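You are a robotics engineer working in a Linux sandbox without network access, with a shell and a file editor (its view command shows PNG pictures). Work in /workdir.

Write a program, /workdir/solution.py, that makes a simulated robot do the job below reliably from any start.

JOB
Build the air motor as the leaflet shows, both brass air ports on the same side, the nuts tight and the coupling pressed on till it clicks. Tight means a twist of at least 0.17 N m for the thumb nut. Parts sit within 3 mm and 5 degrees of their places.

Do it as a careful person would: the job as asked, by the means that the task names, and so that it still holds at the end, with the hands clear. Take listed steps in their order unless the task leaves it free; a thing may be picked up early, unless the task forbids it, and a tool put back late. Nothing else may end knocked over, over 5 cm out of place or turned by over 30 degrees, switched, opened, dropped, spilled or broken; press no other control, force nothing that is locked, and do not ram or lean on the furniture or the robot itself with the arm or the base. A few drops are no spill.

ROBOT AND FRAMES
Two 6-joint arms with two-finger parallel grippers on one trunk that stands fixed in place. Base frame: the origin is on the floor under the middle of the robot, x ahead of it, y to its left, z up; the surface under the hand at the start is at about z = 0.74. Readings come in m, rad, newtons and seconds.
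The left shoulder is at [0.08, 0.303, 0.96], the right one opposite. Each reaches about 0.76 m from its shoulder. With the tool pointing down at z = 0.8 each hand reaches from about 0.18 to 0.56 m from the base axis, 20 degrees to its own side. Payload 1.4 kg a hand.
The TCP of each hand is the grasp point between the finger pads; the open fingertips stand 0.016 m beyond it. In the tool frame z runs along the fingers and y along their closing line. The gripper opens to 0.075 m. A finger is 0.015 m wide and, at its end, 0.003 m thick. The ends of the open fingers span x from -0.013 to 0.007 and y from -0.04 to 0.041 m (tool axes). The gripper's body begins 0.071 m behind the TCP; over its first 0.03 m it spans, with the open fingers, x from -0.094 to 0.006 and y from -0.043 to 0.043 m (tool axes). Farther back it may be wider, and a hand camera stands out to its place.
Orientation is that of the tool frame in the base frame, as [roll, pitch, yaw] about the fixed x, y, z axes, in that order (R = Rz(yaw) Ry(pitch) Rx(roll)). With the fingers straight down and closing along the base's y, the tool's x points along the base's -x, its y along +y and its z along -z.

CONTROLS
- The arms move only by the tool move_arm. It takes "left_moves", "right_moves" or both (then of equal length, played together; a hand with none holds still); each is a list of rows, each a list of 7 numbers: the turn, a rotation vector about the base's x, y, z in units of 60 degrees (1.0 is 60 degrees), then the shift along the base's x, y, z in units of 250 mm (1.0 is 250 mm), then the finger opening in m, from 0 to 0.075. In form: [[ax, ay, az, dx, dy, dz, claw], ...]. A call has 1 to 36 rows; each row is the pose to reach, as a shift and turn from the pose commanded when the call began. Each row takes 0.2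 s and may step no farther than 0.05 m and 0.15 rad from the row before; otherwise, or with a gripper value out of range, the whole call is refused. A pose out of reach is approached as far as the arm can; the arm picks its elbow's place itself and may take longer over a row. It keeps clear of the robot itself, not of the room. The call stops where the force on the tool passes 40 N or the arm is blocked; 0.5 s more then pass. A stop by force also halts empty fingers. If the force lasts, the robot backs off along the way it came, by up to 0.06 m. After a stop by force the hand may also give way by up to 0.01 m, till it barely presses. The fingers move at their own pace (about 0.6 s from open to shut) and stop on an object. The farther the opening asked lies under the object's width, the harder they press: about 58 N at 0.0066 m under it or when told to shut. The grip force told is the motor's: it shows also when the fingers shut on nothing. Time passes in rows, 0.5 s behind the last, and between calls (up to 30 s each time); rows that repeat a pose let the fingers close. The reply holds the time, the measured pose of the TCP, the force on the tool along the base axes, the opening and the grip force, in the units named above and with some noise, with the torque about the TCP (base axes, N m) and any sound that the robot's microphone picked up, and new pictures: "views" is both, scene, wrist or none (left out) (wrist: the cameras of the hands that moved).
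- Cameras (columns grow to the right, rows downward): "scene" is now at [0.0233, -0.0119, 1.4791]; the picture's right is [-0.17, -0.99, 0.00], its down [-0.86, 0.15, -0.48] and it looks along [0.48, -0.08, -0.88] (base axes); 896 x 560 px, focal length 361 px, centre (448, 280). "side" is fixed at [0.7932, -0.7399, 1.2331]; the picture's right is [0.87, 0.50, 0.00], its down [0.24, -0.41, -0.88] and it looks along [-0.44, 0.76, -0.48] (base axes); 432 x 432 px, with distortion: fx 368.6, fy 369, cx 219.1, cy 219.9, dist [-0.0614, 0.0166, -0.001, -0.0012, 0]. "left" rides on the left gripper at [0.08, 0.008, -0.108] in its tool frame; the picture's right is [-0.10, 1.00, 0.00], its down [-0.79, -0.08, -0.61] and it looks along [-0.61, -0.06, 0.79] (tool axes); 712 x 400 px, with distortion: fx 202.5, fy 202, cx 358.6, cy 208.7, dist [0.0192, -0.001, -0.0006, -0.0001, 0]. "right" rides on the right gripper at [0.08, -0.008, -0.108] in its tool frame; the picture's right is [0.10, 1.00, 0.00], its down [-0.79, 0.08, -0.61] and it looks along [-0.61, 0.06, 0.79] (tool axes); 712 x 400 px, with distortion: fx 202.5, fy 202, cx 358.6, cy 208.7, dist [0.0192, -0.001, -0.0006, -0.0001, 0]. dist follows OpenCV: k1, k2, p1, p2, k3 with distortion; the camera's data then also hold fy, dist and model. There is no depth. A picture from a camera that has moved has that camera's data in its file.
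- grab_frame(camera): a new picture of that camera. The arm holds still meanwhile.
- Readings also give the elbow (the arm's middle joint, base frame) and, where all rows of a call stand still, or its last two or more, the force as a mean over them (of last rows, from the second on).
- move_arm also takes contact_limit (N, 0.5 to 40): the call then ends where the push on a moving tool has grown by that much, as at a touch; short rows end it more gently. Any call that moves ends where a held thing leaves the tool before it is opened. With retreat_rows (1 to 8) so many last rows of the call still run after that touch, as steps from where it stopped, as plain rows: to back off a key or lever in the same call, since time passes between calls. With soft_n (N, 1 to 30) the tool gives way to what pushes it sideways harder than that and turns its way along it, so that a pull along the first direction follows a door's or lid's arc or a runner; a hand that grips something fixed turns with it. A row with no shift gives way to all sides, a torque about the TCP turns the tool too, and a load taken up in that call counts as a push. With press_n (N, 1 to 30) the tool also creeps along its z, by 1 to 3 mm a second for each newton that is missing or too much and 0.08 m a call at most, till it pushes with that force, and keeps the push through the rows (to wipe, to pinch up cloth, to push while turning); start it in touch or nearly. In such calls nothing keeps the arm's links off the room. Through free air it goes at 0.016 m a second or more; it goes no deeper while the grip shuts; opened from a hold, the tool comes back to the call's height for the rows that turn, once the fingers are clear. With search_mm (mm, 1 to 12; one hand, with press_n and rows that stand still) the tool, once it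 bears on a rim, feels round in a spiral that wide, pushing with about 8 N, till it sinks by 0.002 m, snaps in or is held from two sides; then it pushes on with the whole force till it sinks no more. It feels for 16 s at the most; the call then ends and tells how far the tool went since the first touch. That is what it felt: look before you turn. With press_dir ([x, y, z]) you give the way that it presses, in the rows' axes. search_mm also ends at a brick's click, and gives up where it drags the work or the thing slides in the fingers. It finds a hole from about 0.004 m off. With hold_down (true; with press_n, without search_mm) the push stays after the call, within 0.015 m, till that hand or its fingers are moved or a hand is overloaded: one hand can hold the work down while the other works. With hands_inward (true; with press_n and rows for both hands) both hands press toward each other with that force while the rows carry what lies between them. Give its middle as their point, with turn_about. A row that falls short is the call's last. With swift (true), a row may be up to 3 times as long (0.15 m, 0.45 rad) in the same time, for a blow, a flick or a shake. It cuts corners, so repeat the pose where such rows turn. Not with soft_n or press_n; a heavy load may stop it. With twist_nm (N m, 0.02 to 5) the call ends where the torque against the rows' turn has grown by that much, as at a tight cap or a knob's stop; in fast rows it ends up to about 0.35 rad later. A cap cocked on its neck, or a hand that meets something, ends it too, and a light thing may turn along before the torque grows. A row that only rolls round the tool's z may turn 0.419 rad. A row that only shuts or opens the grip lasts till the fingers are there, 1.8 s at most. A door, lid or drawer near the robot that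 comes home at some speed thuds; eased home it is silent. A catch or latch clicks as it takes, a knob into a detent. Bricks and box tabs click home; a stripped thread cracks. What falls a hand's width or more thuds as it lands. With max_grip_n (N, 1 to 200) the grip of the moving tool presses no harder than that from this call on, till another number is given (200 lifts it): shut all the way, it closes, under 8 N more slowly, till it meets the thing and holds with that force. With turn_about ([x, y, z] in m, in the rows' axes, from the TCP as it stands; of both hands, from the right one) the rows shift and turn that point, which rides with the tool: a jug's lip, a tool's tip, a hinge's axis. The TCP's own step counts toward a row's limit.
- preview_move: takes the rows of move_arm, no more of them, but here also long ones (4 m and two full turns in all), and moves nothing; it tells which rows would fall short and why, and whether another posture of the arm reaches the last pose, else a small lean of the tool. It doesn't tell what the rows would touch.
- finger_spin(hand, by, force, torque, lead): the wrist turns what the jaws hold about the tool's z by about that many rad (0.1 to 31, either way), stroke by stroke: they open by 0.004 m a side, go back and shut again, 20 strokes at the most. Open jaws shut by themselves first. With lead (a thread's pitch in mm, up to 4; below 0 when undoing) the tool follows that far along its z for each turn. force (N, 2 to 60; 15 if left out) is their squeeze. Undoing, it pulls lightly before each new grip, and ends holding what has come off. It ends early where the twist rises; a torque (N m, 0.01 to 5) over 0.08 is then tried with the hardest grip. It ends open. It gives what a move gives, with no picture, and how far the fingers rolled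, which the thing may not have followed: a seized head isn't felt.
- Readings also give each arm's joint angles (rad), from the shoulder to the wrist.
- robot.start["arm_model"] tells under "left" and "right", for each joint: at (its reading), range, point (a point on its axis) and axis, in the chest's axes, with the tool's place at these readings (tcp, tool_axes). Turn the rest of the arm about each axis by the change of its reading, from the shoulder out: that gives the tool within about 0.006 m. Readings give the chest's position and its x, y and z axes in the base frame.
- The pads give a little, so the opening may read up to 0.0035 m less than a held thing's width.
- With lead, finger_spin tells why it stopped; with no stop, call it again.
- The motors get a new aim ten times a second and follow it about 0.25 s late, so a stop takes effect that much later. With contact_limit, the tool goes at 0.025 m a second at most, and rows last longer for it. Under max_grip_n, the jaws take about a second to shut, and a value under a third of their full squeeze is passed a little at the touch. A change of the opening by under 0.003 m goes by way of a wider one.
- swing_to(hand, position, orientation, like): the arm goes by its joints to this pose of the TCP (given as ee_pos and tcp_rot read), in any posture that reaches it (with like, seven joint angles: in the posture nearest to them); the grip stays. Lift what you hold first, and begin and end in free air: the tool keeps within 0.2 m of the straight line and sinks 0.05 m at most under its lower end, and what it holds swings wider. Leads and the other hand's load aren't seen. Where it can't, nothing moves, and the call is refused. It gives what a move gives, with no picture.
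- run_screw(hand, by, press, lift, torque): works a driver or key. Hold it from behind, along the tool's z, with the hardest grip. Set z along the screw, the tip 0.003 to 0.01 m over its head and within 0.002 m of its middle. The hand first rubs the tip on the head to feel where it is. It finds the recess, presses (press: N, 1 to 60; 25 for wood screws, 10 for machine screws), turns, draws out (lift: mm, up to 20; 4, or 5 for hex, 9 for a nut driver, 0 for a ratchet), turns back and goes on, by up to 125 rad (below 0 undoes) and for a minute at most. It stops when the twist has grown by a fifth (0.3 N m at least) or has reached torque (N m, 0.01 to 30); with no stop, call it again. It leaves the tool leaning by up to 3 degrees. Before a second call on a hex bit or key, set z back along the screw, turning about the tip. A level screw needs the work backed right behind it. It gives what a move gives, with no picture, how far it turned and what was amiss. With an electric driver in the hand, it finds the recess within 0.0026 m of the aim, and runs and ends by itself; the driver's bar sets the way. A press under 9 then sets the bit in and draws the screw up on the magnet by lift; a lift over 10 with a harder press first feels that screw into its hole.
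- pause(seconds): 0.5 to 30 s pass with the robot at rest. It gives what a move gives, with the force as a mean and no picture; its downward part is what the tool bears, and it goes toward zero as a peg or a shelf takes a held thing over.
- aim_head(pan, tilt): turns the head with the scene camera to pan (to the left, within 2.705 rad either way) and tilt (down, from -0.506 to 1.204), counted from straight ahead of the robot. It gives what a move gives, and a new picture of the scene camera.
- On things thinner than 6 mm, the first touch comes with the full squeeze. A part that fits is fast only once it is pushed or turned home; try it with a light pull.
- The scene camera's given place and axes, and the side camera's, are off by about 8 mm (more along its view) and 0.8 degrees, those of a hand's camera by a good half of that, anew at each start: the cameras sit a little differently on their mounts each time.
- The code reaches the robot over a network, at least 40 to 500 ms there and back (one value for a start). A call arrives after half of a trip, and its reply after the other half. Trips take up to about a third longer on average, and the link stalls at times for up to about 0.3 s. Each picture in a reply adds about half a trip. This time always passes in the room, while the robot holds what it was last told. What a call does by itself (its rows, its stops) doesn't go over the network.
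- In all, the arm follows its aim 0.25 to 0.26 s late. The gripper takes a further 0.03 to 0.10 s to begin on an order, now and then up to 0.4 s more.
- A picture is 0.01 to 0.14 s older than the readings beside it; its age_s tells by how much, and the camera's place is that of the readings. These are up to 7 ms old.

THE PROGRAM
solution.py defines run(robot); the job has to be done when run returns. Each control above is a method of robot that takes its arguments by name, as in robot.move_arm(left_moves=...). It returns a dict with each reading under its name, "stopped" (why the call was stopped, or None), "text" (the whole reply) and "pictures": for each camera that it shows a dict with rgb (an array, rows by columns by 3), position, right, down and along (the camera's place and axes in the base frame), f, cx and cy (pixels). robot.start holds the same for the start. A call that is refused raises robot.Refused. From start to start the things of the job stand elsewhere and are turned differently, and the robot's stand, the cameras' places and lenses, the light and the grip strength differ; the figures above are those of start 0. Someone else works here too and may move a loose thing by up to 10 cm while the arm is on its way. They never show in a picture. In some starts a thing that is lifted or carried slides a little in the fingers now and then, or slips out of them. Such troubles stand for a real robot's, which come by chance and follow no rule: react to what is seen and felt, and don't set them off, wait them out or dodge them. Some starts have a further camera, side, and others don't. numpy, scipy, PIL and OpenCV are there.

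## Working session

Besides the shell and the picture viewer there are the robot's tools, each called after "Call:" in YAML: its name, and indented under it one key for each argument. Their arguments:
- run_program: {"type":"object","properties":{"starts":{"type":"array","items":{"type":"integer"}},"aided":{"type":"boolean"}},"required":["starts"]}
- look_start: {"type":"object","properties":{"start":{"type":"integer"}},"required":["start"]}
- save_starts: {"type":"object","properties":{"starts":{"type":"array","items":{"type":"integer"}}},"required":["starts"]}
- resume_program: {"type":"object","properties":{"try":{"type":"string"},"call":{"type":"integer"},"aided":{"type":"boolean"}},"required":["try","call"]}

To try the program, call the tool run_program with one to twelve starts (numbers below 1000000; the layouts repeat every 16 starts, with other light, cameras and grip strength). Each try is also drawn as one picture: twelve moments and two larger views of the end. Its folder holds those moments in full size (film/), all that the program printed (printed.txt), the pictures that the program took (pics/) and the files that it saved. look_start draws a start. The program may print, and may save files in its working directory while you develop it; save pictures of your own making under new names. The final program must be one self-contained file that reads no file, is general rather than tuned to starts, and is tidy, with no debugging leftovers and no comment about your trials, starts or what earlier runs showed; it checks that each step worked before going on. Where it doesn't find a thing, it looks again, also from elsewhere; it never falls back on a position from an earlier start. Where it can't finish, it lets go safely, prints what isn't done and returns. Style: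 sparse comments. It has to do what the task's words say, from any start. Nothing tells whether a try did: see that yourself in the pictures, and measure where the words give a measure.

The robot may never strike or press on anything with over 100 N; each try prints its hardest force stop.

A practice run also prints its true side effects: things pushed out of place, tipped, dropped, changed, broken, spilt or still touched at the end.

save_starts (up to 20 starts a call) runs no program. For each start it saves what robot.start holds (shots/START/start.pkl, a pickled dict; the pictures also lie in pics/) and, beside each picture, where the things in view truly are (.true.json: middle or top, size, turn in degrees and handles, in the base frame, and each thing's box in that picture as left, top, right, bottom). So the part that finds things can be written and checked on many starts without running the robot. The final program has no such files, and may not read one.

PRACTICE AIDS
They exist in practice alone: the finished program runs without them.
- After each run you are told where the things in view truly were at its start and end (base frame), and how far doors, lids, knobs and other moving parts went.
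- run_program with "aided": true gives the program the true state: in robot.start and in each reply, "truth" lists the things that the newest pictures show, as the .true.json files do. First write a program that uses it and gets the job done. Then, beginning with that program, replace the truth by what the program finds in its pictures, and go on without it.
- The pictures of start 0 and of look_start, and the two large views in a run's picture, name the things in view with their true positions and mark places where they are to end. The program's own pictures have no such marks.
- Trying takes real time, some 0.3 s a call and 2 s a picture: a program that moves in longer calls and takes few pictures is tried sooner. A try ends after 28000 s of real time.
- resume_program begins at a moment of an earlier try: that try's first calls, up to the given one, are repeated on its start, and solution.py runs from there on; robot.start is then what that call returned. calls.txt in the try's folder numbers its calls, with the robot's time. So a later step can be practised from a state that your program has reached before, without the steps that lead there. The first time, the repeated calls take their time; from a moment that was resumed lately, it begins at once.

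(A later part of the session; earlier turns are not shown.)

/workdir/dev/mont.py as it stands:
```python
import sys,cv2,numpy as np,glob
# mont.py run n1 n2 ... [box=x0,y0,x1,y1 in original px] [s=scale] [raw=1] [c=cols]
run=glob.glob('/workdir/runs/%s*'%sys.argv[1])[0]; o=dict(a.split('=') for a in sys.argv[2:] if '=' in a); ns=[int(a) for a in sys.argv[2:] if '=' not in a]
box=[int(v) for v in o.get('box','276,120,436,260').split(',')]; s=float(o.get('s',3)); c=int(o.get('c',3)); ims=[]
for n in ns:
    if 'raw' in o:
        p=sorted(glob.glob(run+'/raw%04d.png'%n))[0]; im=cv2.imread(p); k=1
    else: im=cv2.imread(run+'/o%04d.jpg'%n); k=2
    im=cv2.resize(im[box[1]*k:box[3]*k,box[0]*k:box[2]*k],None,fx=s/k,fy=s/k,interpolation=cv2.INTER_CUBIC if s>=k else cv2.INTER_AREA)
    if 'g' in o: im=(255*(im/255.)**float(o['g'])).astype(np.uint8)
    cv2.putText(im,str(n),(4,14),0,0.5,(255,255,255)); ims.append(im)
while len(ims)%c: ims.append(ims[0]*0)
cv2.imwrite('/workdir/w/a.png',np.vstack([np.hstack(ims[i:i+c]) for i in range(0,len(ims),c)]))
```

```bash
cd /workdir; cat > dev/lg.sh <<'E'
#!/bin/bash
# lg.sh run from-pattern : log with looks cut down
f=$(ls -d /workdir/runs/$1*/ | head -1)dev.log
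sed -n "/${2:-.}/,\$p" $f | sed -E 's/ [a-z]{3,4} [0-9.-]+\/[0-9.-]+\/[0-9]+//g; s/ Tq \[[^]]*\]//; s/, /,/g; s/ [0-9.]+s / /' | cut -c1-${3:-210}
E
chmod +x dev/lg.sh; for s in 12 0 11; do echo == $s; dev/lg.sh 012_start$s "PLAN bearing"; done
```

```text
== 12
  25   37.5 PLAN bearing left 1.78 [525.3,145.8,786.6] yaw 74.0 lean 180.0 [280.1,-40.1,772.5] yaw 114.8 lean 180.0
  28   46.9   look l bear* 0.64/0.49/5  | dbea [1.7,-0.6,-0.7,0.5,0.1,-0.3] Ebe[0.5,-0.1,-0.0] z26-34
  31   49.7   look l bear* 0.64/0.47/2  | dbea [0.2,-0.1,0.2,0.0,0.0,0.0] Ebe[0.6,-0.1,-0.0] z26-34
  33   52.1   at grip [0.0,0.1,-0.3]
  34   52.1   look l bear* 0.69/0.45/1  | dbea [0.9,0.0,0.5,0.0,0.0,-0.1] Ebe[0.6,-0.0,-0.0] z26-34
  35   54.0 closed 0.0248 55.7
  36   55.1   lifted bearing [1.2,-1.0,4.8] read-cmd [-1.5,0.9,-5.5] F [6.8,-2.4,-2.3] gap 0.0248
  37   55.1   look l bear* 0.77/0.42/3  | dbea [0.7,-0.2,0.3,-0.0,-0.2,-0.2] Ebe[0.8,0.6,0.6] z45-54
  39   58.7   look l bear* 0.77/0.50/1 base* 0.80/0.75/3  | dbea [0.1,0.0,-0.0,0.0,0.2,-0.0] Ebe[-0.4,0.9,0.8] z93-101 Eba[0.1,0.7,0.0] z0-82 y-0
  43   63.0   look l bear* 0.67/0.52/0 base* 0.79/0.34/3  | dbea [0.0,-0.0,-0.0,-0.1,-0.0,-0.0] Ebe[-0.6,0.3,-0.0] z21-29 Eba[-0.0,0.7,0.0] z0-82 y-0
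  48   69.0 ENTER bearing [0.0,0.0] before [0.6,-0.0,0.4] after [0.1,0.2,-3.1] h 6.6 read-cmd [0.6,-0.7,4.7] F [-0.2,-0.6,1.8] gap 0.0248
  49   69.9 push 0 h 6.58023933217633 read-cmd [0.5,-0.7,4.7] F [-0.8,0.4,1.7] gap 0.0248
  50   69.9   look l bear* 0.60/0.50/0 base* 0.74/0.32/1  | dbea [-0.3,-0.0,0.1,0.0,-0.0,0.0] Ebe[-0.6,0.9,0.9] z14-23 Eba[-0.1,0.7,0.0] z0-82 y-0
  51   71.9 push 2 h 6.77732485790461 read-cmd [2.8,-2.1,9.5] F [0.5,-3.1,3.0] gap 0.0248
  52   72.7 push 5 h 6.355810402066009 read-cmd [4.3,-6.2,15.9] F [0.1,-0.4,5.7] gap 0.0248
  53   73.6 push 10 h 5.652317998383061 read-cmd [9.3,-12.3,26.3] F [-3.1,3.4,11.5] gap 0.0248
  54   74.5 push 15 h 5.142373170722747 read-cmd [13.4,-19.1,36.6] F [-1.3,0.3,14.6] gap 0.0248
  55   74.5   look l bear* 0.60/0.51/0 base* 0.74/0.31/2  | dbea [-0.1,0.0,0.1,-0.1,0.1,0.0] Ebe[-0.6,1.0,0.9] z14-23 Eba[-0.2,0.7,0.0] z0-82 y-0
  56   76.2 push 0 h 8.57380732540014 read-cmd [0.3,-1.3,6.7] F [0.2,-1.4,3.0] gap 0.0248
  57   76.2   look l bear* 0.63/0.51/0 base* 0.76/0.32/1  | dbea [-0.1,0.0,0.1,-0.1,0.1,0.0] Ebe[-0.7,1.1,1.1] z14-23 Eba[-0.2,0.7,0.0] z0-82 y-0
  60   79.8   look l bear* 0.59/0.51/5 base* 0.74/0.35/3  | dbea [-0.3,0.5,3.7,1.0,2.9,0.0] Ebe[-0.6,0.3,-1.8] z9-24 Eba[-0.2,0.7,0.0] z0-82 y-0
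  60   79.8 INSPECT bearing True [-0.0,0.3,3.2] yaw 180.0 lean 3.1
  63   83.5   press 0.0 [-0.5,2.0,-5.8] read-cmd [1.8,-3.0,8.7] F [2.2,-3.8,3.9] gap 0.0145
  64   84.3   press 1.6666666666666667 [-0.6,1.8,-5.3] read-cmd [3.2,-4.9,12.0] F [1.3,-0.9,2.8] gap 0.0146
  65   85.6   <move_arm> ['stops so far: 1,the hardest at 40 N','stopped in row 1 (left hand): the force on the tool passed its limit at 40 N (the readings are from after the stop); the commanded pose is now th
  65   85.6   press 3.3333333333333335 [0.0,-0.8,-0.2] read-cmd [0.0,0.0,0.0] F [0.0,-0.2,1.0] gap 0.0145
  66   86.5   <move_arm> ['stops so far: 1,the hardest at 40 N']
  66   86.5   press 5.0 [0.4,-0.6,0.6] read-cmd [4.9,-6.8,13.7] F [2.1,-4.4,7.1] gap 0.0145
  67   87.5   <move_arm> ['stops so far: 1,the hardest at 40 N']
  68   88.5   <move_arm> ['stops so far: 1,the hardest at 40 N']
  69   89.6   <move_arm> ['stops so far: 1,the hardest at 40 N']
  70   89.6   look l bear* 0.58/0.56/1 base* 0.68/0.39/16  | dbea [0.9,-0.5,-3.2,-0.1,-1.0,-2.5] Ebe[0.1,0.6,0.3] z8-16 Eba[0.3,0.6,0.0] z0-82 y0
  70   89.6 INSPECT bearing True [0.1,0.0,0.3] yaw 180.0 lean 2.1
  71   92.0   <move_arm> ['stops so far: 1,the hardest at 40 N']
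  72   92.8   <move_arm> ['stops so far: 1,the hardest at 40 N']
  73   93.8   <move_arm> ['stops so far: 1,the hardest at 40 N']
  73   93.8   press 0.0 [-0.3,-0.2,-0.2] read-cmd [1.0,-0.6,1.3] F [1.5,-4.1,0.7] gap 0.0147
  74   94.6   <move_arm> ['stops so far: 1,the hardest at 40 N']
  74   94.6   press 5.0 [-0.6,-0.9,0.5] read-cmd [5.3,-6.2,12.1] F [-2.0,4.0,5.4] gap 0.0147
  75   95.5   <move_arm> ['stops so far: 1,the hardest at 40 N']
  75   95.5   press 10.0 [0.8,-0.2,0.9] read-cmd [8.0,-13.4,22.9] F [3.1,-5.3,10.2] gap 0.0147
  76   96.4   <move_arm> ['stops so far: 1,the hardest at 40 N']
  76   96.4   press 15.0 [-0.4,-1.4,1.9] read-cmd [13.6,-19.1,32.9] F [-2.3,2.7,14.0] gap 0.0147
  77   97.5   <move_arm> ['stops so far: 1,the hardest at 40 N']
  78   98.6   <move_arm> ['stops so far: 1,the hardest at 40 N']
  79   99.6   <move_arm> ['stops so far: 1,the hardest at 40 N']
  80   99.6   look l bear* 0.59/0.58/0 base* 0.71/0.40/1  | dbea [-0.1,-0.4,0.1,-0.8,0.1,-0.4] Ebe[-0.4,0.3,0.1] z8-16 Eba[-0.2,0.4,0.0] z0-82 y-0
  80   99.6 INSPECT bearing True [0.0,0.2,0.0] yaw 180.0 lean 2.1
  80   99.6 CHECKPOINT 80 bearing
== 0
  25   34.3 PLAN bearing left 1.90 [524.9,95.3,786.5] yaw -90.0 lean 180.0 [300.9,0.7,772.5] yaw 131.4 lean 180.0
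  28   42.9   look l bear* 0.69/0.49/7  | dbea [-1.5,-7.1,-6.4,-1.8,0.9,0.0] Ebe[-0.2,0.1,0.1] z26-34
  31   45.5   look l  MISS bearing | dbea [0.0,0.0,0.0,0.0,0.0,0.0] Ebe[-0.2,0.1,0.1] z26-34
  33   47.9   at grip [-0.1,0.0,0.6]
  34   47.9   look l  MISS bearing | dbea [0.0,0.0,0.0,0.0,0.0,0.0] Ebe[-0.2,0.1,0.1] z26-34
  35   49.4 closed 0.0246 58.3
  36   50.6   lifted bearing [1.2,-0.5,4.3] read-cmd [-1.7,0.8,-4.8] F [13.1,-3.7,-1.7] gap 0.0246
  37   50.6   look l bear* 0.67/0.48/8  | dbea [-1.4,0.1,2.0,-0.1,0.3,-1.0] Ebe[7.0,0.4,0.9] z46-54
  39   55.6   look l bear* 0.74/0.54/1 base* 0.78/0.66/3  | dbea [0.5,0.0,0.8,0.0,0.0,-0.3] Ebe[1.9,-2.4,-5.1] z92-102 Eba[-0.2,0.2,-0.0] z0-82 y0
  43   59.5   look l base* 0.67/0.36/2 bear* 0.74/0.34/0  | dbea [0.2,-0.0,0.2,0.0,-0.1,-0.1] Ebe[2.1,-2.8,-4.9] z25-34 Eba[-0.2,0.3,-0.0] z0-82 y0
  48   65.3 ENTER bearing [0.0,0.0] before [0.2,-0.4,-0.6] after [-0.6,0.4,-4.8] h 8.3 read-cmd [1.2,0.1,6.6] F [-0.7,1.6,1.9] gap 0.0246
  49   66.2 push 0 h 8.291915057291543 read-cmd [1.2,0.1,6.6] F [-0.1,1.3,2.5] gap 0.0246
  50   66.2   look l base* 0.68/0.36/1 bear* 0.73/0.33/0  | dbea [-0.1,0.0,0.0,0.3,-0.0,-0.1] Ebe[2.2,-2.0,-5.0] z21-29 Eba[-0.1,0.5,0.0] z0-82 y-0
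  51   68.0 push 2 h 7.955803465725331 read-cmd [3.1,-1.9,10.5] F [0.4,-1.4,4.0] gap 0.0246
  52   68.8 push 5 h 7.759404671091152 read-cmd [6.4,-4.5,16.4] F [-2.9,3.9,6.8] gap 0.0246
  53   69.7 push 10 h 7.90486490456721 read-cmd [10.9,-10.3,26.6] F [3.4,-2.3,10.6] gap 0.0246
  54   70.5 push 15 h 7.547173305327282 read-cmd [16.2,-15.8,36.1] F [1.4,-0.1,16.5] gap 0.0246
  55   70.5   look l base* 0.67/0.36/1 bear* 0.73/0.33/0  | dbea [-0.0,0.0,-0.0,0.1,0.1,-0.0] Ebe[2.2,-2.0,-5.0] z20-29 Eba[-0.1,0.5,0.0] z0-82 y-0
  56   72.0 push 0 h 8.427362105539405 read-cmd [1.4,-0.8,6.8] F [-2.4,1.8,2.7] gap 0.0246
  57   72.0   look l base* 0.67/0.36/1 bear* 0.71/0.34/0  | dbea [0.0,0.0,0.0,0.2,-0.1,-0.0] Ebe[2.2,-2.0,-4.9] z21-30 Eba[-0.1,0.6,0.0] z0-82 y-0
  60   75.0   look l base* 0.72/0.36/2 bear* 0.50/0.19/1  | dbea [-0.3,-0.5,2.6,-0.1,-0.1,0.3] Ebe[-0.3,0.4,-3.2] z7-26 Eba[-0.1,0.6,0.0] z0-82 y0
  60   75.0 INSPECT bearing True [-0.0,0.1,1.8] yaw 0.0 lean 0.2
  63   78.7   press 0.0 [-0.2,1.4,-7.1] read-cmd [1.8,-1.6,10.9] F [0.5,-0.6,4.0] gap 0.0144
  64   79.8   press 1.6666666666666667 [-0.6,0.9,-7.0] read-cmd [3.9,-2.8,14.3] F [2.2,-2.2,6.4] gap 0.0144
  65   80.8   press 3.3333333333333335 [-0.1,1.0,-6.8] read-cmd [5.1,-4.8,17.5] F [-3.4,5.0,7.9] gap 0.0144
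  66   81.9   press 5.0 [-0.4,0.5,-7.2] read-cmd [7.1,-6.1,21.2] F [2.3,-2.6,9.2] gap 0.0144
  70   84.8   look l base* 0.69/0.45/1 bear* 0.45/0.21/1  | dbea [-0.2,0.6,1.3,-1.0,0.1,-0.1] Ebe[-0.8,0.2,-1.8] z8-26 Eba[-0.3,0.5,0.0] z0-82 y-0
  70   84.8 INSPECT bearing True [0.1,0.3,3.2] yaw 0.0 lean 1.3
  73   88.9   press 0.0 [-0.7,0.7,-7.8] read-cmd [1.2,-1.6,11.5] F [0.5,-0.8,4.1] gap 0.0145
  74   89.9   press 5.0 [-0.6,0.3,-7.1] read-cmd [6.2,-6.6,21.2] F [2.5,-1.6,8.6] gap 0.0145
  75   91.0   press 10.0 [-0.8,-0.1,-6.3] read-cmd [11.6,-11.9,30.4] F [-1.5,1.3,11.9] gap 0.0144
  76   92.2   press 15.0 [0.2,-0.1,-5.6] read-cmd [16.2,-17.8,39.6] F [-0.8,2.1,18.4] gap 0.0144
  80   95.2   look l base* 0.69/0.47/1 bear* 0.56/0.26/2  | dbea [-0.1,0.1,0.6,-3.4,-1.9,-0.0] Ebe[-1.1,-0.1,-0.4] z8-24 Eba[-0.5,0.4,0.0] z0-82 y-0
  80   95.2 INSPECT bearing True [0.1,0.4,3.6] yaw 0.1 lean 5.0
  80   95.2 CHECKPOINT 80 bearing
== 11
  25   37.1 PLAN bearing left 2.42 [527.1,169.1,776.5] yaw 168.0 lean 180.0 [300.5,0.7,772.5] yaw 131.4 lean 180.0
  28   46.0   look l bear* 0.82/0.58/0  | dbea [-0.5,0.4,-1.5,-0.2,0.2,0.1] Ebe[-0.0,-0.0,0.0] z16-24
  31   49.0   look l bear* 0.83/0.55/1  | dbea [0.3,1.5,0.6,0.4,-0.2,0.1] Ebe[-0.0,-0.0,0.0] z16-24
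  33   51.6   at grip [0.2,0.4,-10.7]
  34   51.6   look l bear* 0.82/0.54/1  | dbea [-0.4,-0.1,-0.6,-0.0,0.0,0.0] Ebe[-0.1,-0.0,0.0] z16-24
  35   53.6 closed 0.0 43.4
  36   54.9   lifted bearing [-0.9,0.4,0.4] read-cmd [0.7,-0.4,-1.1] F [-7.0,2.0,-0.2] gap 0.0000
  37   54.9   look l MISS bearing | dbea [-0.0,-0.0,0.1,-0.0,0.0,-0.0] Ebe[1.3,-0.1,23.7] z16-24
  39   58.2   look l base* 0.81/0.76/2 MISS bearing | dbea [0.0,0.0,-0.0,0.0,0.0,0.0] Ebe[-226.4,-164.9,75.7] z16-24 Eba[-0.3,-0.0,0.0] z0-82 y0
  43   62.5   look l MISS bearing base | dbea [0.0,0.1,-0.0,0.0,-0.0,0.0] Ebe[-220.7,-173.1,11.7] z16-24 Eba[-10.1,10.0,-9.0] z-1-101 y0
  48   71.0 ENTER bearing [0.0,0.0] before [-3.1,3.9,-1.8] after [-2.6,3.5,-6.3] h 9.8 read-cmd [11.6,-13.2,19.0] F [3.5,-3.5,7.4] gap 0.0000
  49   72.1 push 0 h 9.604008514808804 read-cmd [11.7,-13.3,18.8] F [3.0,-1.7,8.2] gap 0.0000
  50   72.1   look l MISS bearing base | dbea [0.0,0.1,-0.0,-0.0,-0.0,-0.0] Ebe[-221.3,-172.5,4.1] z16-24 Eba[-10.1,11.0,-9.0] z0-100 y0
  51   74.1 push 2 h 11.82754645470463 read-cmd [14.1,-15.8,24.9] F [-0.4,-0.5,10.3] gap 0.0000
  52   75.2 push 5 h 11.250491868804113 read-cmd [16.4,-19.1,29.9] F [-3.3,4.1,12.8] gap 0.0000
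  53   76.3 push 10 h 9.519185553755305 read-cmd [21.5,-27.4,37.7] F [3.2,-2.4,15.5] gap 0.0000
  54   77.4 push 15 h 6.790252570345712 read-cmd [28.5,-35.9,44.2] F [0.0,-1.0,18.2] gap 0.0000
  55   77.4   look l MISS bearing base | dbea [0.0,0.1,-0.0,0.0,-0.0,-0.0] Ebe[-216.7,-178.4,0.6] z16-24 Eba[-13.1,14.0,-11.0] z0-104 y0
  56   79.6 push 0 h 10.459281928186792 read-cmd [16.9,-18.8,20.0] F [-1.9,3.0,7.7] gap 0.0000
  57   79.6   look l MISS bearing base | dbea [0.0,0.0,-0.0,-0.0,0.0,-0.0] Ebe[-217.0,-178.6,1.3] z16-24 Eba[-13.1,15.0,-11.0] z0-104 y0
  60   82.8   look l base* 0.70/0.37/17 MISS bearing bearing | dbea [2.3,3.6,2.4,0.4,-0.1,-1.3] Ebe[-226.7,-170.7,-8.0] z16-24 Eba[-0.6,0.2,0.0] z0-82 y-0
  60   82.8 INSPECT bearing False [0.0,0.0,0.0] yaw 105.0 lean 0.0
  63   86.3   press 0.0 [-0.6,0.0,-0.8] read-cmd [1.7,-0.6,3.1] F [-0.1,0.7,1.0] gap 0.0147
  64   87.2   press 1.6666666666666667 [-0.1,-0.8,2.1] read-cmd [2.4,-1.7,3.6] F [0.0,-0.4,1.4] gap 0.0147
  65   88.0   press 3.3333333333333335 [0.8,-1.5,5.2] read-cmd [2.8,-2.8,3.9] F [0.1,0.4,2.2] gap 0.0147
  66   88.9   press 5.0 [0.7,-1.3,5.7] read-cmd [4.3,-4.9,6.8] F [0.6,-1.5,2.8] gap 0.0146
  70   91.8   look l base* 0.71/0.46/3 MISS bearing bearing | dbea [-0.5,-0.7,0.1,-0.0,-0.0,0.2] Ebe[-227.0,-170.2,-8.0] z16-24 Eba[-0.8,-0.2,0.0] z0-82 y0
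  70   91.8 INSPECT bearing False [0.0,0.0,0.0] yaw 105.0 lean 0.0
  73   95.9   press 0.0 [-1.2,0.2,0.3] read-cmd [1.5,-0.6,1.6] F [1.1,-2.4,1.1] gap 0.0148
  74   96.8   press 5.0 [0.9,-1.3,5.7] read-cmd [3.3,-4.8,6.3] F [-0.5,2.2,2.2] gap 0.0147
  75   97.7   press 10.0 [0.9,-1.4,6.5] read-cmd [7.4,-10.5,15.6] F [0.1,-0.4,6.4] gap 0.0148
  76   98.6   press 15.0 [1.3,-1.3,7.3] read-cmd [11.4,-16.7,24.6] F [-0.1,-0.7,10.5] gap 0.0148
  80  101.5   look l base* 0.73/0.42/3 MISS bearing bearing | dbea [-0.9,-0.7,0.2,-0.0,-0.0,0.1] Ebe[-227.3,-169.5,-8.0] z16-24 Eba[-0.2,0.5,0.0] z0-82 y0
  80  101.5 INSPECT bearing False [0.0,0.0,0.0] yaw 105.0 lean 0.0
  80  101.5 CHECKPOINT 80 bearing
```

```bash
cd /workdir && grep -E "^  (28|31) " runs/012_start0/dev.log | cut -c1-220; python3 dev/mont.py 012_start0 28 31 37 box=246,60,466,260 s=2.2; cp w/a.png w/b.png; python3 dev/mont.py 012_start12 50 60 70 box=306,140,416,240 s=4.4 raw=1 g=0.7; python3 -c "
import cv2,numpy as np
a=cv2.imread('/workdir/w/a.png');b=cv2.imread('/workdir/w/b.png');w=min(a.shape[1],b.shape[1]);cv2.imwrite('/workdir/w/a.png',np.vstack([b[:,:w],a[:,:w]]))"
```

```text
  28   42.9   look l 0.5s bear* 0.69/0.49/7 bear 0.75/0.49/6 cyli 0.82/0.61/10 bear 0.92/0.26/1  | dbea [-1.5, -7.1, -6.4, -1.8, 0.9, 0.0] Ebe[-0.2, 0.1, 0.1] z26-34
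  31   45.5   look l 0.2s  MISS bearing | dbea [0.0, 0.0, 0.0, 0.0, 0.0, 0.0] Ebe[-0.2, 0.1, 0.1] z26-34
```

View /workdir/w/a.png

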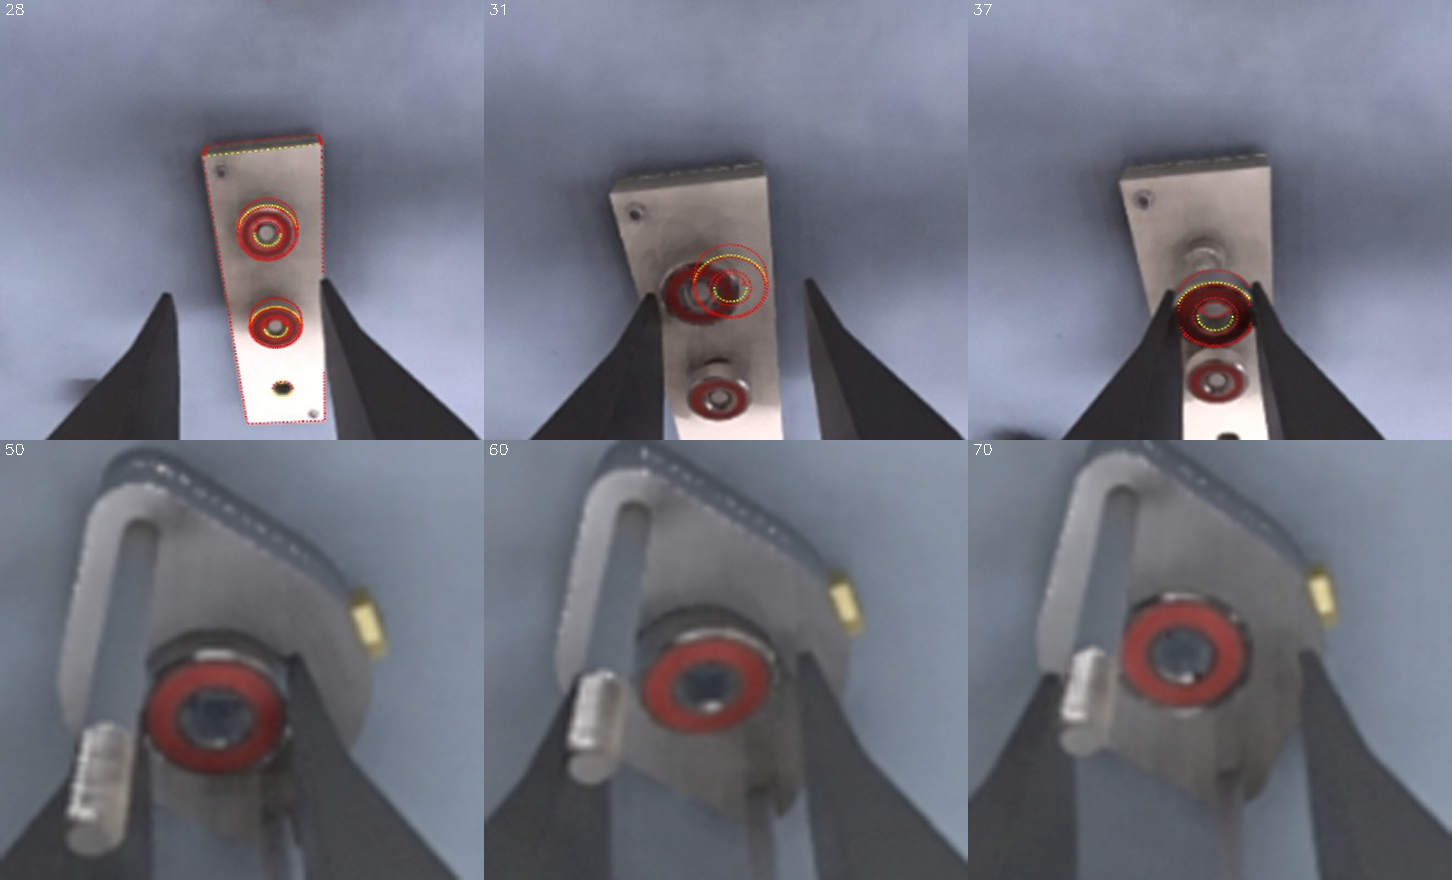

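```bash
cd /workdir; ls; wc -l src/* dev/*; cat src/a_geom.py src/b_shapes.py
```

```text
__pycache__
dev
pics
runs
shots
solution.py
src
src_old0
start0
w
   169 src/a_geom.py
   220 src/b_shapes.py
   215 src/c_vision.py
   103 src/d_filter.py
   164 src/e_scene.py
   187 src/f_arm.py
    71 src/g_grasp.py
   252 src/h_job.py
    63 dev/ba0.py
    53 dev/ba1.py
    38 dev/col0.py
     5 dev/common.py
    18 dev/crops.py
    31 dev/err1.py
    27 dev/err2.py
    24 dev/err3.py
    37 dev/ex1.py
    20 dev/ex2.py
    26 dev/ex3.py
    99 dev/exlib.py
    17 dev/fing0.py
    42 dev/fing1.py
    13 dev/fr0.py
     7 dev/fr1.py
    14 dev/fr2.py
    58 dev/hook.py
    27 dev/kin0.py
     4 dev/lg.sh
     3 dev/mk.sh
    22 dev/models0.py
    13 dev/mont.py
    22 dev/parts_dim.py
    10 dev/pl0.py
    16 dev/rect.py
    42 dev/slam0.py
    23 dev/t1.py
    14 dev/t2.py
    12 dev/t3.py
    21 dev/t4.py
    18 dev/t5.py
    43 dev/tlib.py
    31 dev/util.py
   136 dev/vis0.py
  2430 total
"""Builds the air motor with two arms.

Every part is a small edge model. One Kalman filter holds the errors of both arms, the camera mounts
and the poses of all parts, and is corrected by fitting the models to the pictures.
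"""
import cv2
import numpy as np
from scipy.spatial import ConvexHull
from scipy.spatial.transform import Rotation

MM = 1e-3
DEG = np.pi / 180
TABLE = 0.74
UP = np.array([0.0, 0.0, 1.0])
DOWN = np.diag([-1.0, 1.0, -1.0])


# ---------------------------------------------------------------- poses

def rot(v):
    return cv2.Rodrigues(np.asarray(v, float))[0]


def rotvec(R):
    v = np.array([R[2, 1] - R[1, 2], R[0, 2] - R[2, 0], R[1, 0] - R[0, 1]]) / 2
    c = (np.trace(R) - 1) / 2
    return v / np.sinc(np.arctan2(norm(v), c) / np.pi) if c > -0.9 else Rotation.from_matrix(R).as_rotvec()


def rx(a):
    return rot([a, 0, 0])


def ry(a):
    return rot([0, a, 0])


def rz(a):
    return rot([0, 0, a])


def pose(R=None, p=(0, 0, 0)):
    T = np.eye(4)
    T[:3, 3] = p
    if R is not None:
        T[:3, :3] = R
    return T


def inv(T):
    return pose(T[:3, :3].T, -T[:3, :3].T @ T[:3, 3])


def apply(T, P):
    return np.asarray(P) @ T[:3, :3].T + T[:3, 3]


def shifted(T, d):
    return pose(T[:3, :3], T[:3, 3] + d)


def nudge(T, d):
    return T @ pose(rot(d[3:]), d[:3])


def twist(A, B):
    D = inv(A) @ B
    return np.r_[D[:3, 3], rotvec(D[:3, :3])]


def blend(A, B, t):
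    return nudge(A, t * twist(A, B))


def adjoint(T):
    A = np.zeros((6, 6))
    A[:3, :3] = A[3:, 3:] = T[:3, :3]
    A[:3, 3:] = np.cross(T[:3, 3], T[:3, :3].T).T
    return A


def norm(v):
    return np.linalg.norm(v, axis=-1)


def unit(v):
    return v / np.maximum(norm(v), 1e-12)[..., None]


def wrap(a, period=2 * np.pi):
    return (a + period / 2) % period - period / 2


def heading(T):
    return np.arctan2(T[1, 0], T[0, 0])


def lean(T):
    return np.arccos(np.clip(T[2, 2], -1, 1))


def ramp(x, lo, hi):
    return np.clip((x - lo) / (hi - lo), 0, 1)


def spread(mm, deg):
    """Standard deviations of a pose; each argument is one number or three."""
    return np.r_[np.broadcast_to(mm, 3) * MM, np.broadcast_to(deg, 3) * DEG]


# ---------------------------------------------------------------- arm kinematics

SHOULDER = {"left": np.array([0.06, 0.3, 0.96]), "right": np.array([0.06, -0.3, 0.96])}
UPPER, FORE, WRIST, HAND = 0.264, np.array([0.245, 0, 0.06]), 0.074, np.array([0.044, 0, 0.1663])
CRANK = np.arctan2(FORE[2], FORE[0])
Q_MIN = np.array([-2.5, -1.536, CRANK + 0.12, -1.536, -1.536, -2.059])
Q_MAX = np.array([2.5, 2.059, 3.054, 1.536, 1.536, 2.059])


def chain(side, q):
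    """Tool pose, and a point on and the direction of each joint axis."""
    A = rz(q[0])
    shoulder = SHOULDER[side] + 0.02 * A[:, 0]
    elbow = shoulder + A @ ry(q[1]) @ [0, 0, UPPER]
    wrist = elbow + A @ ry(q[1] + q[2] - np.pi / 2) @ FORE
    B = A @ ry(q[1] + q[2] + q[3] - np.pi)
    centre = wrist - WRIST * B[:, 2]
    R = B @ rx(q[4]) @ rz(q[5]) @ DOWN
    points = np.array([SHOULDER[side], shoulder, elbow, wrist, centre, centre])
    axes = np.array([UP, A[:, 1], A[:, 1], A[:, 1], B[:, 0], -R[:, 2]])
    return pose(R, centre + R @ HAND), points, axes


def forward(side, q):
    return chain(side, q)[0]


def jacobian(side, q):
    T, points, axes = chain(side, q)
    return np.hstack([np.cross(axes, T[:3, 3] - points) @ T[:3, :3], axes @ T[:3, :3]]).T


def joints(side, T):
    """Joint angles for a tool pose, or None if it is too far away."""
    W = T[:3, 3] - T[:3, :3] @ HAND - SHOULDER[side]
    turn = np.arctan2(W[1], W[0])
    M = rz(-turn) @ T[:3, :3] @ DOWN
    pitch = np.arctan2(M[0, 2], M[2, 2])
    r, z = np.hypot(W[0], W[1]) - 0.02 + WRIST * np.sin(pitch), W[2] + WRIST * np.cos(pitch)
    fore = np.hypot(FORE[0], FORE[2])
    c = (r * r + z * z - UPPER ** 2 - fore ** 2) / (2 * UPPER * fore)
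    if abs(c) > 1:
        return None
    bend = np.arccos(c)
    lift = np.arctan2(r, z) - np.arctan2(fore * np.sin(bend), UPPER + fore * c)
    return np.array([turn, lift, bend + CRANK, pitch + np.pi - lift - bend - CRANK,
                     -np.arcsin(np.clip(M[1, 2], -1, 1)), np.arctan2(M[1, 0], M[1, 1])])


def slack(q):
    """How far the nearest joint is from its end; negative if out of reach."""
    return -1.0 if q is None else min((q - Q_MIN).min(), (Q_MAX - q).min())


def tool_axes(yaw, tilt=0.0):
    """Fingers down, then leaning by tilt toward the heading yaw; they close across that heading."""
    return rz(yaw) @ ry(-tilt) @ DOWN


# ---------------------------------------------------------------- edge models (sizes in mm)

def hull(discs, step=1.2):
    """Evenly spaced points and normals on the convex hull of discs (x, y, r)."""
    d = np.array(discs, float)
    a = (np.arange(721) + 0.5) * np.pi / 360
    N = np.c_[np.cos(a), np.sin(a)]
    k = (N @ d[:, :2].T + d[:, 2]).argmax(1)
    P = d[k, :2] + N * d[k, 2:]
    s = np.r_[0, np.cumsum(norm(np.diff(P, axis=0)))]
    n = max(12, int(s[-1] / step))
    t = (np.arange(n) + 0.5) * s[-1] / n
    P, N = (np.c_[np.interp(t, s, A[:, 0]), np.interp(t, s, A[:, 1])] for A in (P, N))
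    return P, unit(N)


def disc(r, x=0, y=0):
    return [(x, y, r)]


def box(x0, x1, y0, y1, r=0.2):
    return [(x, y, r) for x in (x0 + r, x1 - r) for y in (y0 + r, y1 - r)]


class Solid:
    def blocks(self, P, eye):
        """Which of the lines from the points P to the eye pass through this solid."""
        d = eye - P
        length = norm(d)
        d = d / length[:, None] + 1e-9
        a, b = (self.low - P) / d, (self.high - P) / d
        t0 = np.maximum(np.minimum(a, b).max(1), 0.8 * MM)
        t1 = np.minimum(np.maximum(a, b).min(1), length - 0.03)
        hit = t1 > t0
        if hit.any():
            t0, t1 = t0[hit, None], t1[hit, None]
            t = t0 + (t1 - t0) * np.linspace(0, 1, int((t1 - t0).max() / (1.5 * MM)) + 2)
            hit[hit] = self.inside(P[hit, None] + d[hit, None] * t[..., None]).any(1)
        return hit


class Shape(Solid):
    """Upright prisms (outline, bottom, top, edge radius) less holes, with painted rings and upright edges."""
    CELL = 0.25
    QUADRANTS = np.array([(-1, -1), (-1, 1), (1, -1), (1, 1)])

    def __init__(self, colour, solids, holes=(), rings=(), creases=(), lumps=(), period=0.0, step=1.2):
        self.colour, self.solids, self.period = colour, solids, period
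        filled = [*solids, *lumps]
        rim = np.vstack([hull(p[0])[0] for p in filled])
        self.levels = np.unique([z for p in (*filled, *holes) for z in p[1:3]])
        self.low = np.r_[rim.min(0) - 1.5, self.levels[0]] * MM
        self.high = np.r_[rim.max(0) + 1.5, self.levels[-1]] * MM
        self.height, self.radius = self.high[2], norm(rim).max() * MM
        self.middle = np.array([0, 0, np.mean(max(solids, key=lambda p: p[0][0][2])[1:3]) * MM])
        self.span = np.hypot(self.radius, max(self.middle[2], self.height - self.middle[2]))
        nx, ny = ((self.high - self.low)[:2] / MM / self.CELL).astype(int) + 1
        self.grid = np.zeros((len(self.levels) + 1, ny, nx), np.uint8)
        for value, group in ((1, filled), (0, holes)):
            for discs, z0, z1, _ in group:
                polygon = np.round((hull(discs, 0.3)[0] - self.low[:2] / MM) / self.CELL * 16).astype(np.int32)
                for i in np.nonzero((self.levels[:-1] >= z0) & (self.levels[1:] <= z1))[0]:
                    cv2.fillPoly(self.grid[i + 1], [polygon], value, shift=4)
        self.core = np.array([cv2.erode(g, np.ones((3, 3), np.uint8)) for g in self.grid])
        self.blobs = [np.array([[x, y, z] for x, y in hull(p[0], 4)[0] for z in p[1:3]]) * MM for p in solids]
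        self.skin = np.vstack([self.surface(*p[:3], 2.6 * step) for p in filled]) * MM
        self.corners = self.skin[ConvexHull(self.skin).vertices]

        # Rows: point, normals of the two faces, edge radius, kind (0 hollow, 1 proud, 2 painted).
        rows = []
        for discs, z0, z1, radius in (*solids, *holes):
            P, N = hull(discs, step)
            N = np.c_[N, np.zeros(len(P))]
            for z in (z0, z1):
                X = np.c_[P, np.full(len(P), z)]
                full = np.array([self.inside((X + 0.5 * a * N + 0.3 * b * UP) * MM, self.grid)
                                 for a, b in self.QUADRANTS]).T
                count, away = full.sum(1), -(full @ self.QUADRANTS)
                rows.append(np.c_[X * MM, N * away[:, :1], UP * away[:, 1:], (count == 1) * radius * MM,
                                  count == 1][count % 2 == 1])
        for discs, z in rings:
            rows.append([[x * MM, y * MM, z * MM, *n, 0, *UP, 0, 2] for (x, y), n in zip(*hull(discs, step))])
        for (x, y), z0, z1, a, b in creases:
            rows.append([[x * MM, y * MM, z * MM, *a, 0, *b, 0, 0.3 * MM, 1] for z in np.arange(z0 + 1, z1, 2.4)])
        self.rims = np.vstack(rows)

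    @staticmethod
    def surface(discs, z0, z1, step):
        rim = hull(discs, step)[0]
        middle = rim.mean(0)
        wall = [np.c_[rim, np.full(len(rim), z)] for z in np.linspace(z0, z1, int((z1 - z0) / (1.5 * step)) + 2)]
        top = [np.c_[middle + k * (rim[::2] - middle), np.full(len(rim[::2]), z1)] for k in (0.35, 0.7)]
        return np.vstack(wall + top)

    def inside(self, P, grid=None):
        grid = self.core if grid is None else grid
        ix, iy = (np.clip(((P[..., k] - self.low[k]) / (MM * self.CELL) + 0.5).astype(int), 0, grid.shape[2 - k] - 1)
                  for k in (0, 1))
        return grid[np.searchsorted(self.levels, P[..., 2] / MM), iy, ix] > 0

    def edges(self, eye):
        """Rows of point, tangent, outward normal and weight for the edges that face the eye."""
        X, A, B, radius, kind = np.split(self.rims, [3, 6, 9, 10], axis=1)
        a, b = (((eye - X) * N).sum(1, keepdims=True) for N in (A, B))
        contour = (kind == 1) & (a * b < 0)
        facing = np.where(kind == 1, (a > 0) | (b > 0), (b > 0) & ((a > 0) | (kind == 2)))
        out = unit(np.where(contour, A * np.abs(b) + B * np.abs(a), A + B))
        weight = facing * np.where(contour | (kind == 2), 1, np.where(kind == 1, 0.35, 0.15))
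        rows = [np.hstack([X + radius * (out - A - B), np.cross(A, B), out, weight, X + 0.1 * MM * out])]
        for discs, z0, z1, _ in self.solids:
            d = np.array(discs, float)
            e = eye[:2] / MM - d[:, :2]
            if (norm(e) < d[:, 2] + 2).any():
                continue
            z = np.linspace(z0 + 1, z1 - 1, max(2, round((z1 - z0) / 1.7)))
            for sign in (-1, 1):
                angle = np.arctan2(e[:, 1], e[:, 0]) + sign * np.arccos(d[:, 2] / norm(e))
                k = (sign * wrap(angle - angle[0])).argmax() if len(d) == 1 else self.outermost(d, angle, eye)
                n = np.array([np.cos(angle[k]), np.sin(angle[k]), 0])
                Q = (np.r_[d[k, :2], 0] + d[k, 2] * n + np.outer(z, UP)) * MM
                real = self.inside(Q - 0.4 * MM * n, self.grid) & ~self.inside(Q + 0.5 * MM * n, self.grid)
                rows.append(np.c_[Q, np.tile(np.r_[UP, n], (len(z), 1)), real, Q + 0.1 * MM * n])
        rows = np.vstack(rows)
        return rows[rows[:, 9] > 0]

    @staticmethod
    def outermost(discs, angle, eye):
        N = np.c_[np.cos(angle), np.sin(angle)]
        return (N @ discs[:, :2].T + discs[:, 2] - (N @ eye[:2] / MM)[:, None]).max(1).argmin()


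def block(xs, ys, zs):
    return [(x, y, z) for x in xs for y in ys for z in zs]


class Gripper(Solid):
    """The hand in its tool frame. Finger points are (x, distance from the pad's plane, z)."""
    INNER = np.array([(6, 0, 16), (-5.8, 0.1, 15.8), (-23.9, 0.3, -6), (-49.3, 2.3, -35), (-70, 3, -58)]) * MM
    OUTER = np.array([(6, 2.9, 16), (7.2, 7, -12.2), (8.8, 18.4, -43.6), (7, 27, -58)]) * MM
    SECTIONS = [block((-6, 6), (0, 3), [16]), block((-29, 7.2), (0, 7), [-12]), block((-52, 8.5), (1, 17), [-38]),
                block((-74, 8.5), (2, 27), [-58]), block((-90, 8.5), (2, 27), [-70])]
    FINGER = [np.array(a + b) * MM for a, b in zip(SECTIONS, SECTIONS[1:])]
    BODY = [np.array(b) * MM for b in (block((-94, 7), (-48, 48), (-66, -101)), block((-84, -4), (-40, 40), (-101, -215)),
                                       block((63, 97), (-25, 25), (-93, -130)), block((0, 70), (-16, 16), (-108, -135)))]
    FACES = [np.unique(ConvexHull(piece).equations.round(6), axis=0) for piece in FINGER + BODY]
    colour, middle, span = None, np.array([-0.04, 0, -0.07]), 0.13
    low, high = np.array([-0.097, -0.07, -0.17]), np.array([0.012, 0.07, 0.018])

    def __init__(self):
        self.gap = 0.075

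    @classmethod
    def pieces(cls, gap):
        return [(p + [0, gap / 2, 0]) * [1, s, 1] for p in cls.FINGER for s in (-1, 1)] + cls.BODY

    @classmethod
    def distance(cls, P, gap, fingers=True):
        """How near the points, given in the tool frame, come to the hand."""
        P = P[(np.abs(P - [0, 0, -0.1]) < [0.125, 0.095, 0.145]).all(1)]
        if not len(P):
            return 0.03
        Q = np.c_[P[:, 0], np.abs(P[:, 1]) - gap / 2, P[:, 2]]
        return min(0.03, *(((Q if i < len(cls.FINGER) else P) @ f[:, :3].T + f[:, 3]).max(1).min()
                           for i, f in enumerate(cls.FACES) if fingers or i >= len(cls.FINGER)))

    def inside(self, P):
        x, y, z = P[..., 0], np.abs(P[..., 1]) - self.gap / 2, P[..., 2]
        back = np.interp(-z, -self.INNER[1:, 2], self.INNER[1:, 0])
        front, thick = (np.interp(-z, -self.OUTER[:, 2], self.OUTER[:, k]) for k in (0, 1))
        finger = (z < 0.017) & (x > back - MM) & (x < front + MM) & (y > -0.8 * MM) & (y < thick + MM)
        body = (z < -0.056) & (y < np.maximum(0.029, 0.047 - self.gap / 2)) & ((z > -0.105) | (y < 0.035 - self.gap / 2))
        return finger | body

    def edges(self, eye):
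        rows = []
        for sign in (-1, 1):
            for line, out in ((self.INNER, -1), (self.OUTER, 1), (np.array([self.INNER[0], self.OUTER[0]]), 0)):
                line = line * [1, sign, 1] + [0, sign * self.gap / 2, 0]
                normal = np.array([0, sign * out, 1 - abs(out)])
                if out < 0 and sign * eye[1] > self.gap / 2 - 0.006:
                    continue
                for a, b in zip(line, line[1:]):
                    for t in np.linspace(0.15, 0.85, int(np.clip(norm(b - a) / (1.5 * MM), 2, 10))):
                        p = a + t * (b - a)
                        if p[2] > (-0.045 if out > 0 else -0.022):
                            rows.append([*p, *unit(b - a), *normal, 1 if out else 3, *p])
        return np.array(rows)


def rotor_shape():
    ways = [np.array(u) for u in ((1, 0), (0, 1), (-1, 0), (0, -1))]
    slots = [box(7, 20, -1.8, 1.8), box(-20, -7, -1.8, 1.8), box(-1.8, 1.8, 7, 20), box(-1.8, 1.8, -20, -7)]
    creases = [(17.9 * u + 1.8 * s * u[::-1], 9, 48.2, u, -s * u[::-1]) for u in ways for s in (-1, 1)]
    return Shape("metal", [(disc(4.9), 0, 9, 0.8), (disc(18), 9, 48.2, 0.5), (disc(4.9), 48.2, 77.2, 1)],
                 [(s, 9, 48.2, 0.3) for s in slots], creases=creases, period=np.pi / 2)


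LEMON = [(0, 0, 27), (32, 0, 8), (-32, 0, 8)]
STUDS = (-32, 32)
SHAPES = {
    "base": Shape("metal", [(LEMON, 0, 16, 0.6), *((disc(2.9, x), 16, 82, 0.8) for x in STUDS)],
                  [(disc(13.15), 8, 16, 0.5), (disc(6), 0, 8, 0.3)], lumps=[(box(-5, 5, -30, -26), 3, 13, 0)],
                  period=2 * np.pi),
    "cylinder": Shape("green", [(LEMON, 0, 40, 0.6)],
                      [(disc(20.6, 0, 2), 0, 40, 0.5), *((disc(3.45, x), 0, 40, 0.5) for x in STUDS)],
                      lumps=[(box(-6, 6, -30, -26), 14, 26, 0)], period=2 * np.pi),
    "plate": Shape("dark", [(LEMON, 0, 14, 0.6)],
                   [(disc(13.05), 6, 14, 0.5), (disc(5.7), 0, 6, 0.3), *((disc(3.65, x), 0, 14, 0.5) for x in STUDS)],
                   period=np.pi),
    "rotor": rotor_shape(),
    "nut": Shape("yellow", [(disc(6.9), 0, 14.2, 0.5), (disc(12.1), 14.2, 26, 0.6)], [(disc(3.1), 0, 26, 0.5)]),
    "coupling": Shape("blue", [(disc(10.9), 0, 24.4, 0.6), (disc(7.5), 24.4, 32, 0.6)]),
    "bearing": Shape("red", [(disc(12.8), 0, 8, 0.6)], [(disc(5.4), 0, 8, 0.6)], rings=[(disc(7.1), 8), (disc(11.9), 8)]),
    "vane": Shape("orange", [(box(-5.45, 5.45, -1.5, 1.5, 0.4), 0, 39, 0.4)], period=np.pi),
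    "vane rack": Shape("white", [(box(-20, 20, -86, 86, 0.5), 0, 6, 0.5), (box(-11, 11, -72, 72, 0.5), 6, 18, 0.3)],
                       step=2.5, period=np.pi),
    "bearing rack": Shape("white", [(box(-25, 25, -85, 85, 0.5), 0, 16, 0.5)], [(disc(6, 0, 55), 4, 16, 0.3)],
                          lumps=[(disc(r, 0, y), z0, z1, 0) for y in (-5, -55) for r, z0, z1 in ((6, 16, 26), (4, 26, 32))],
                          step=2.5, period=2 * np.pi),
}
```

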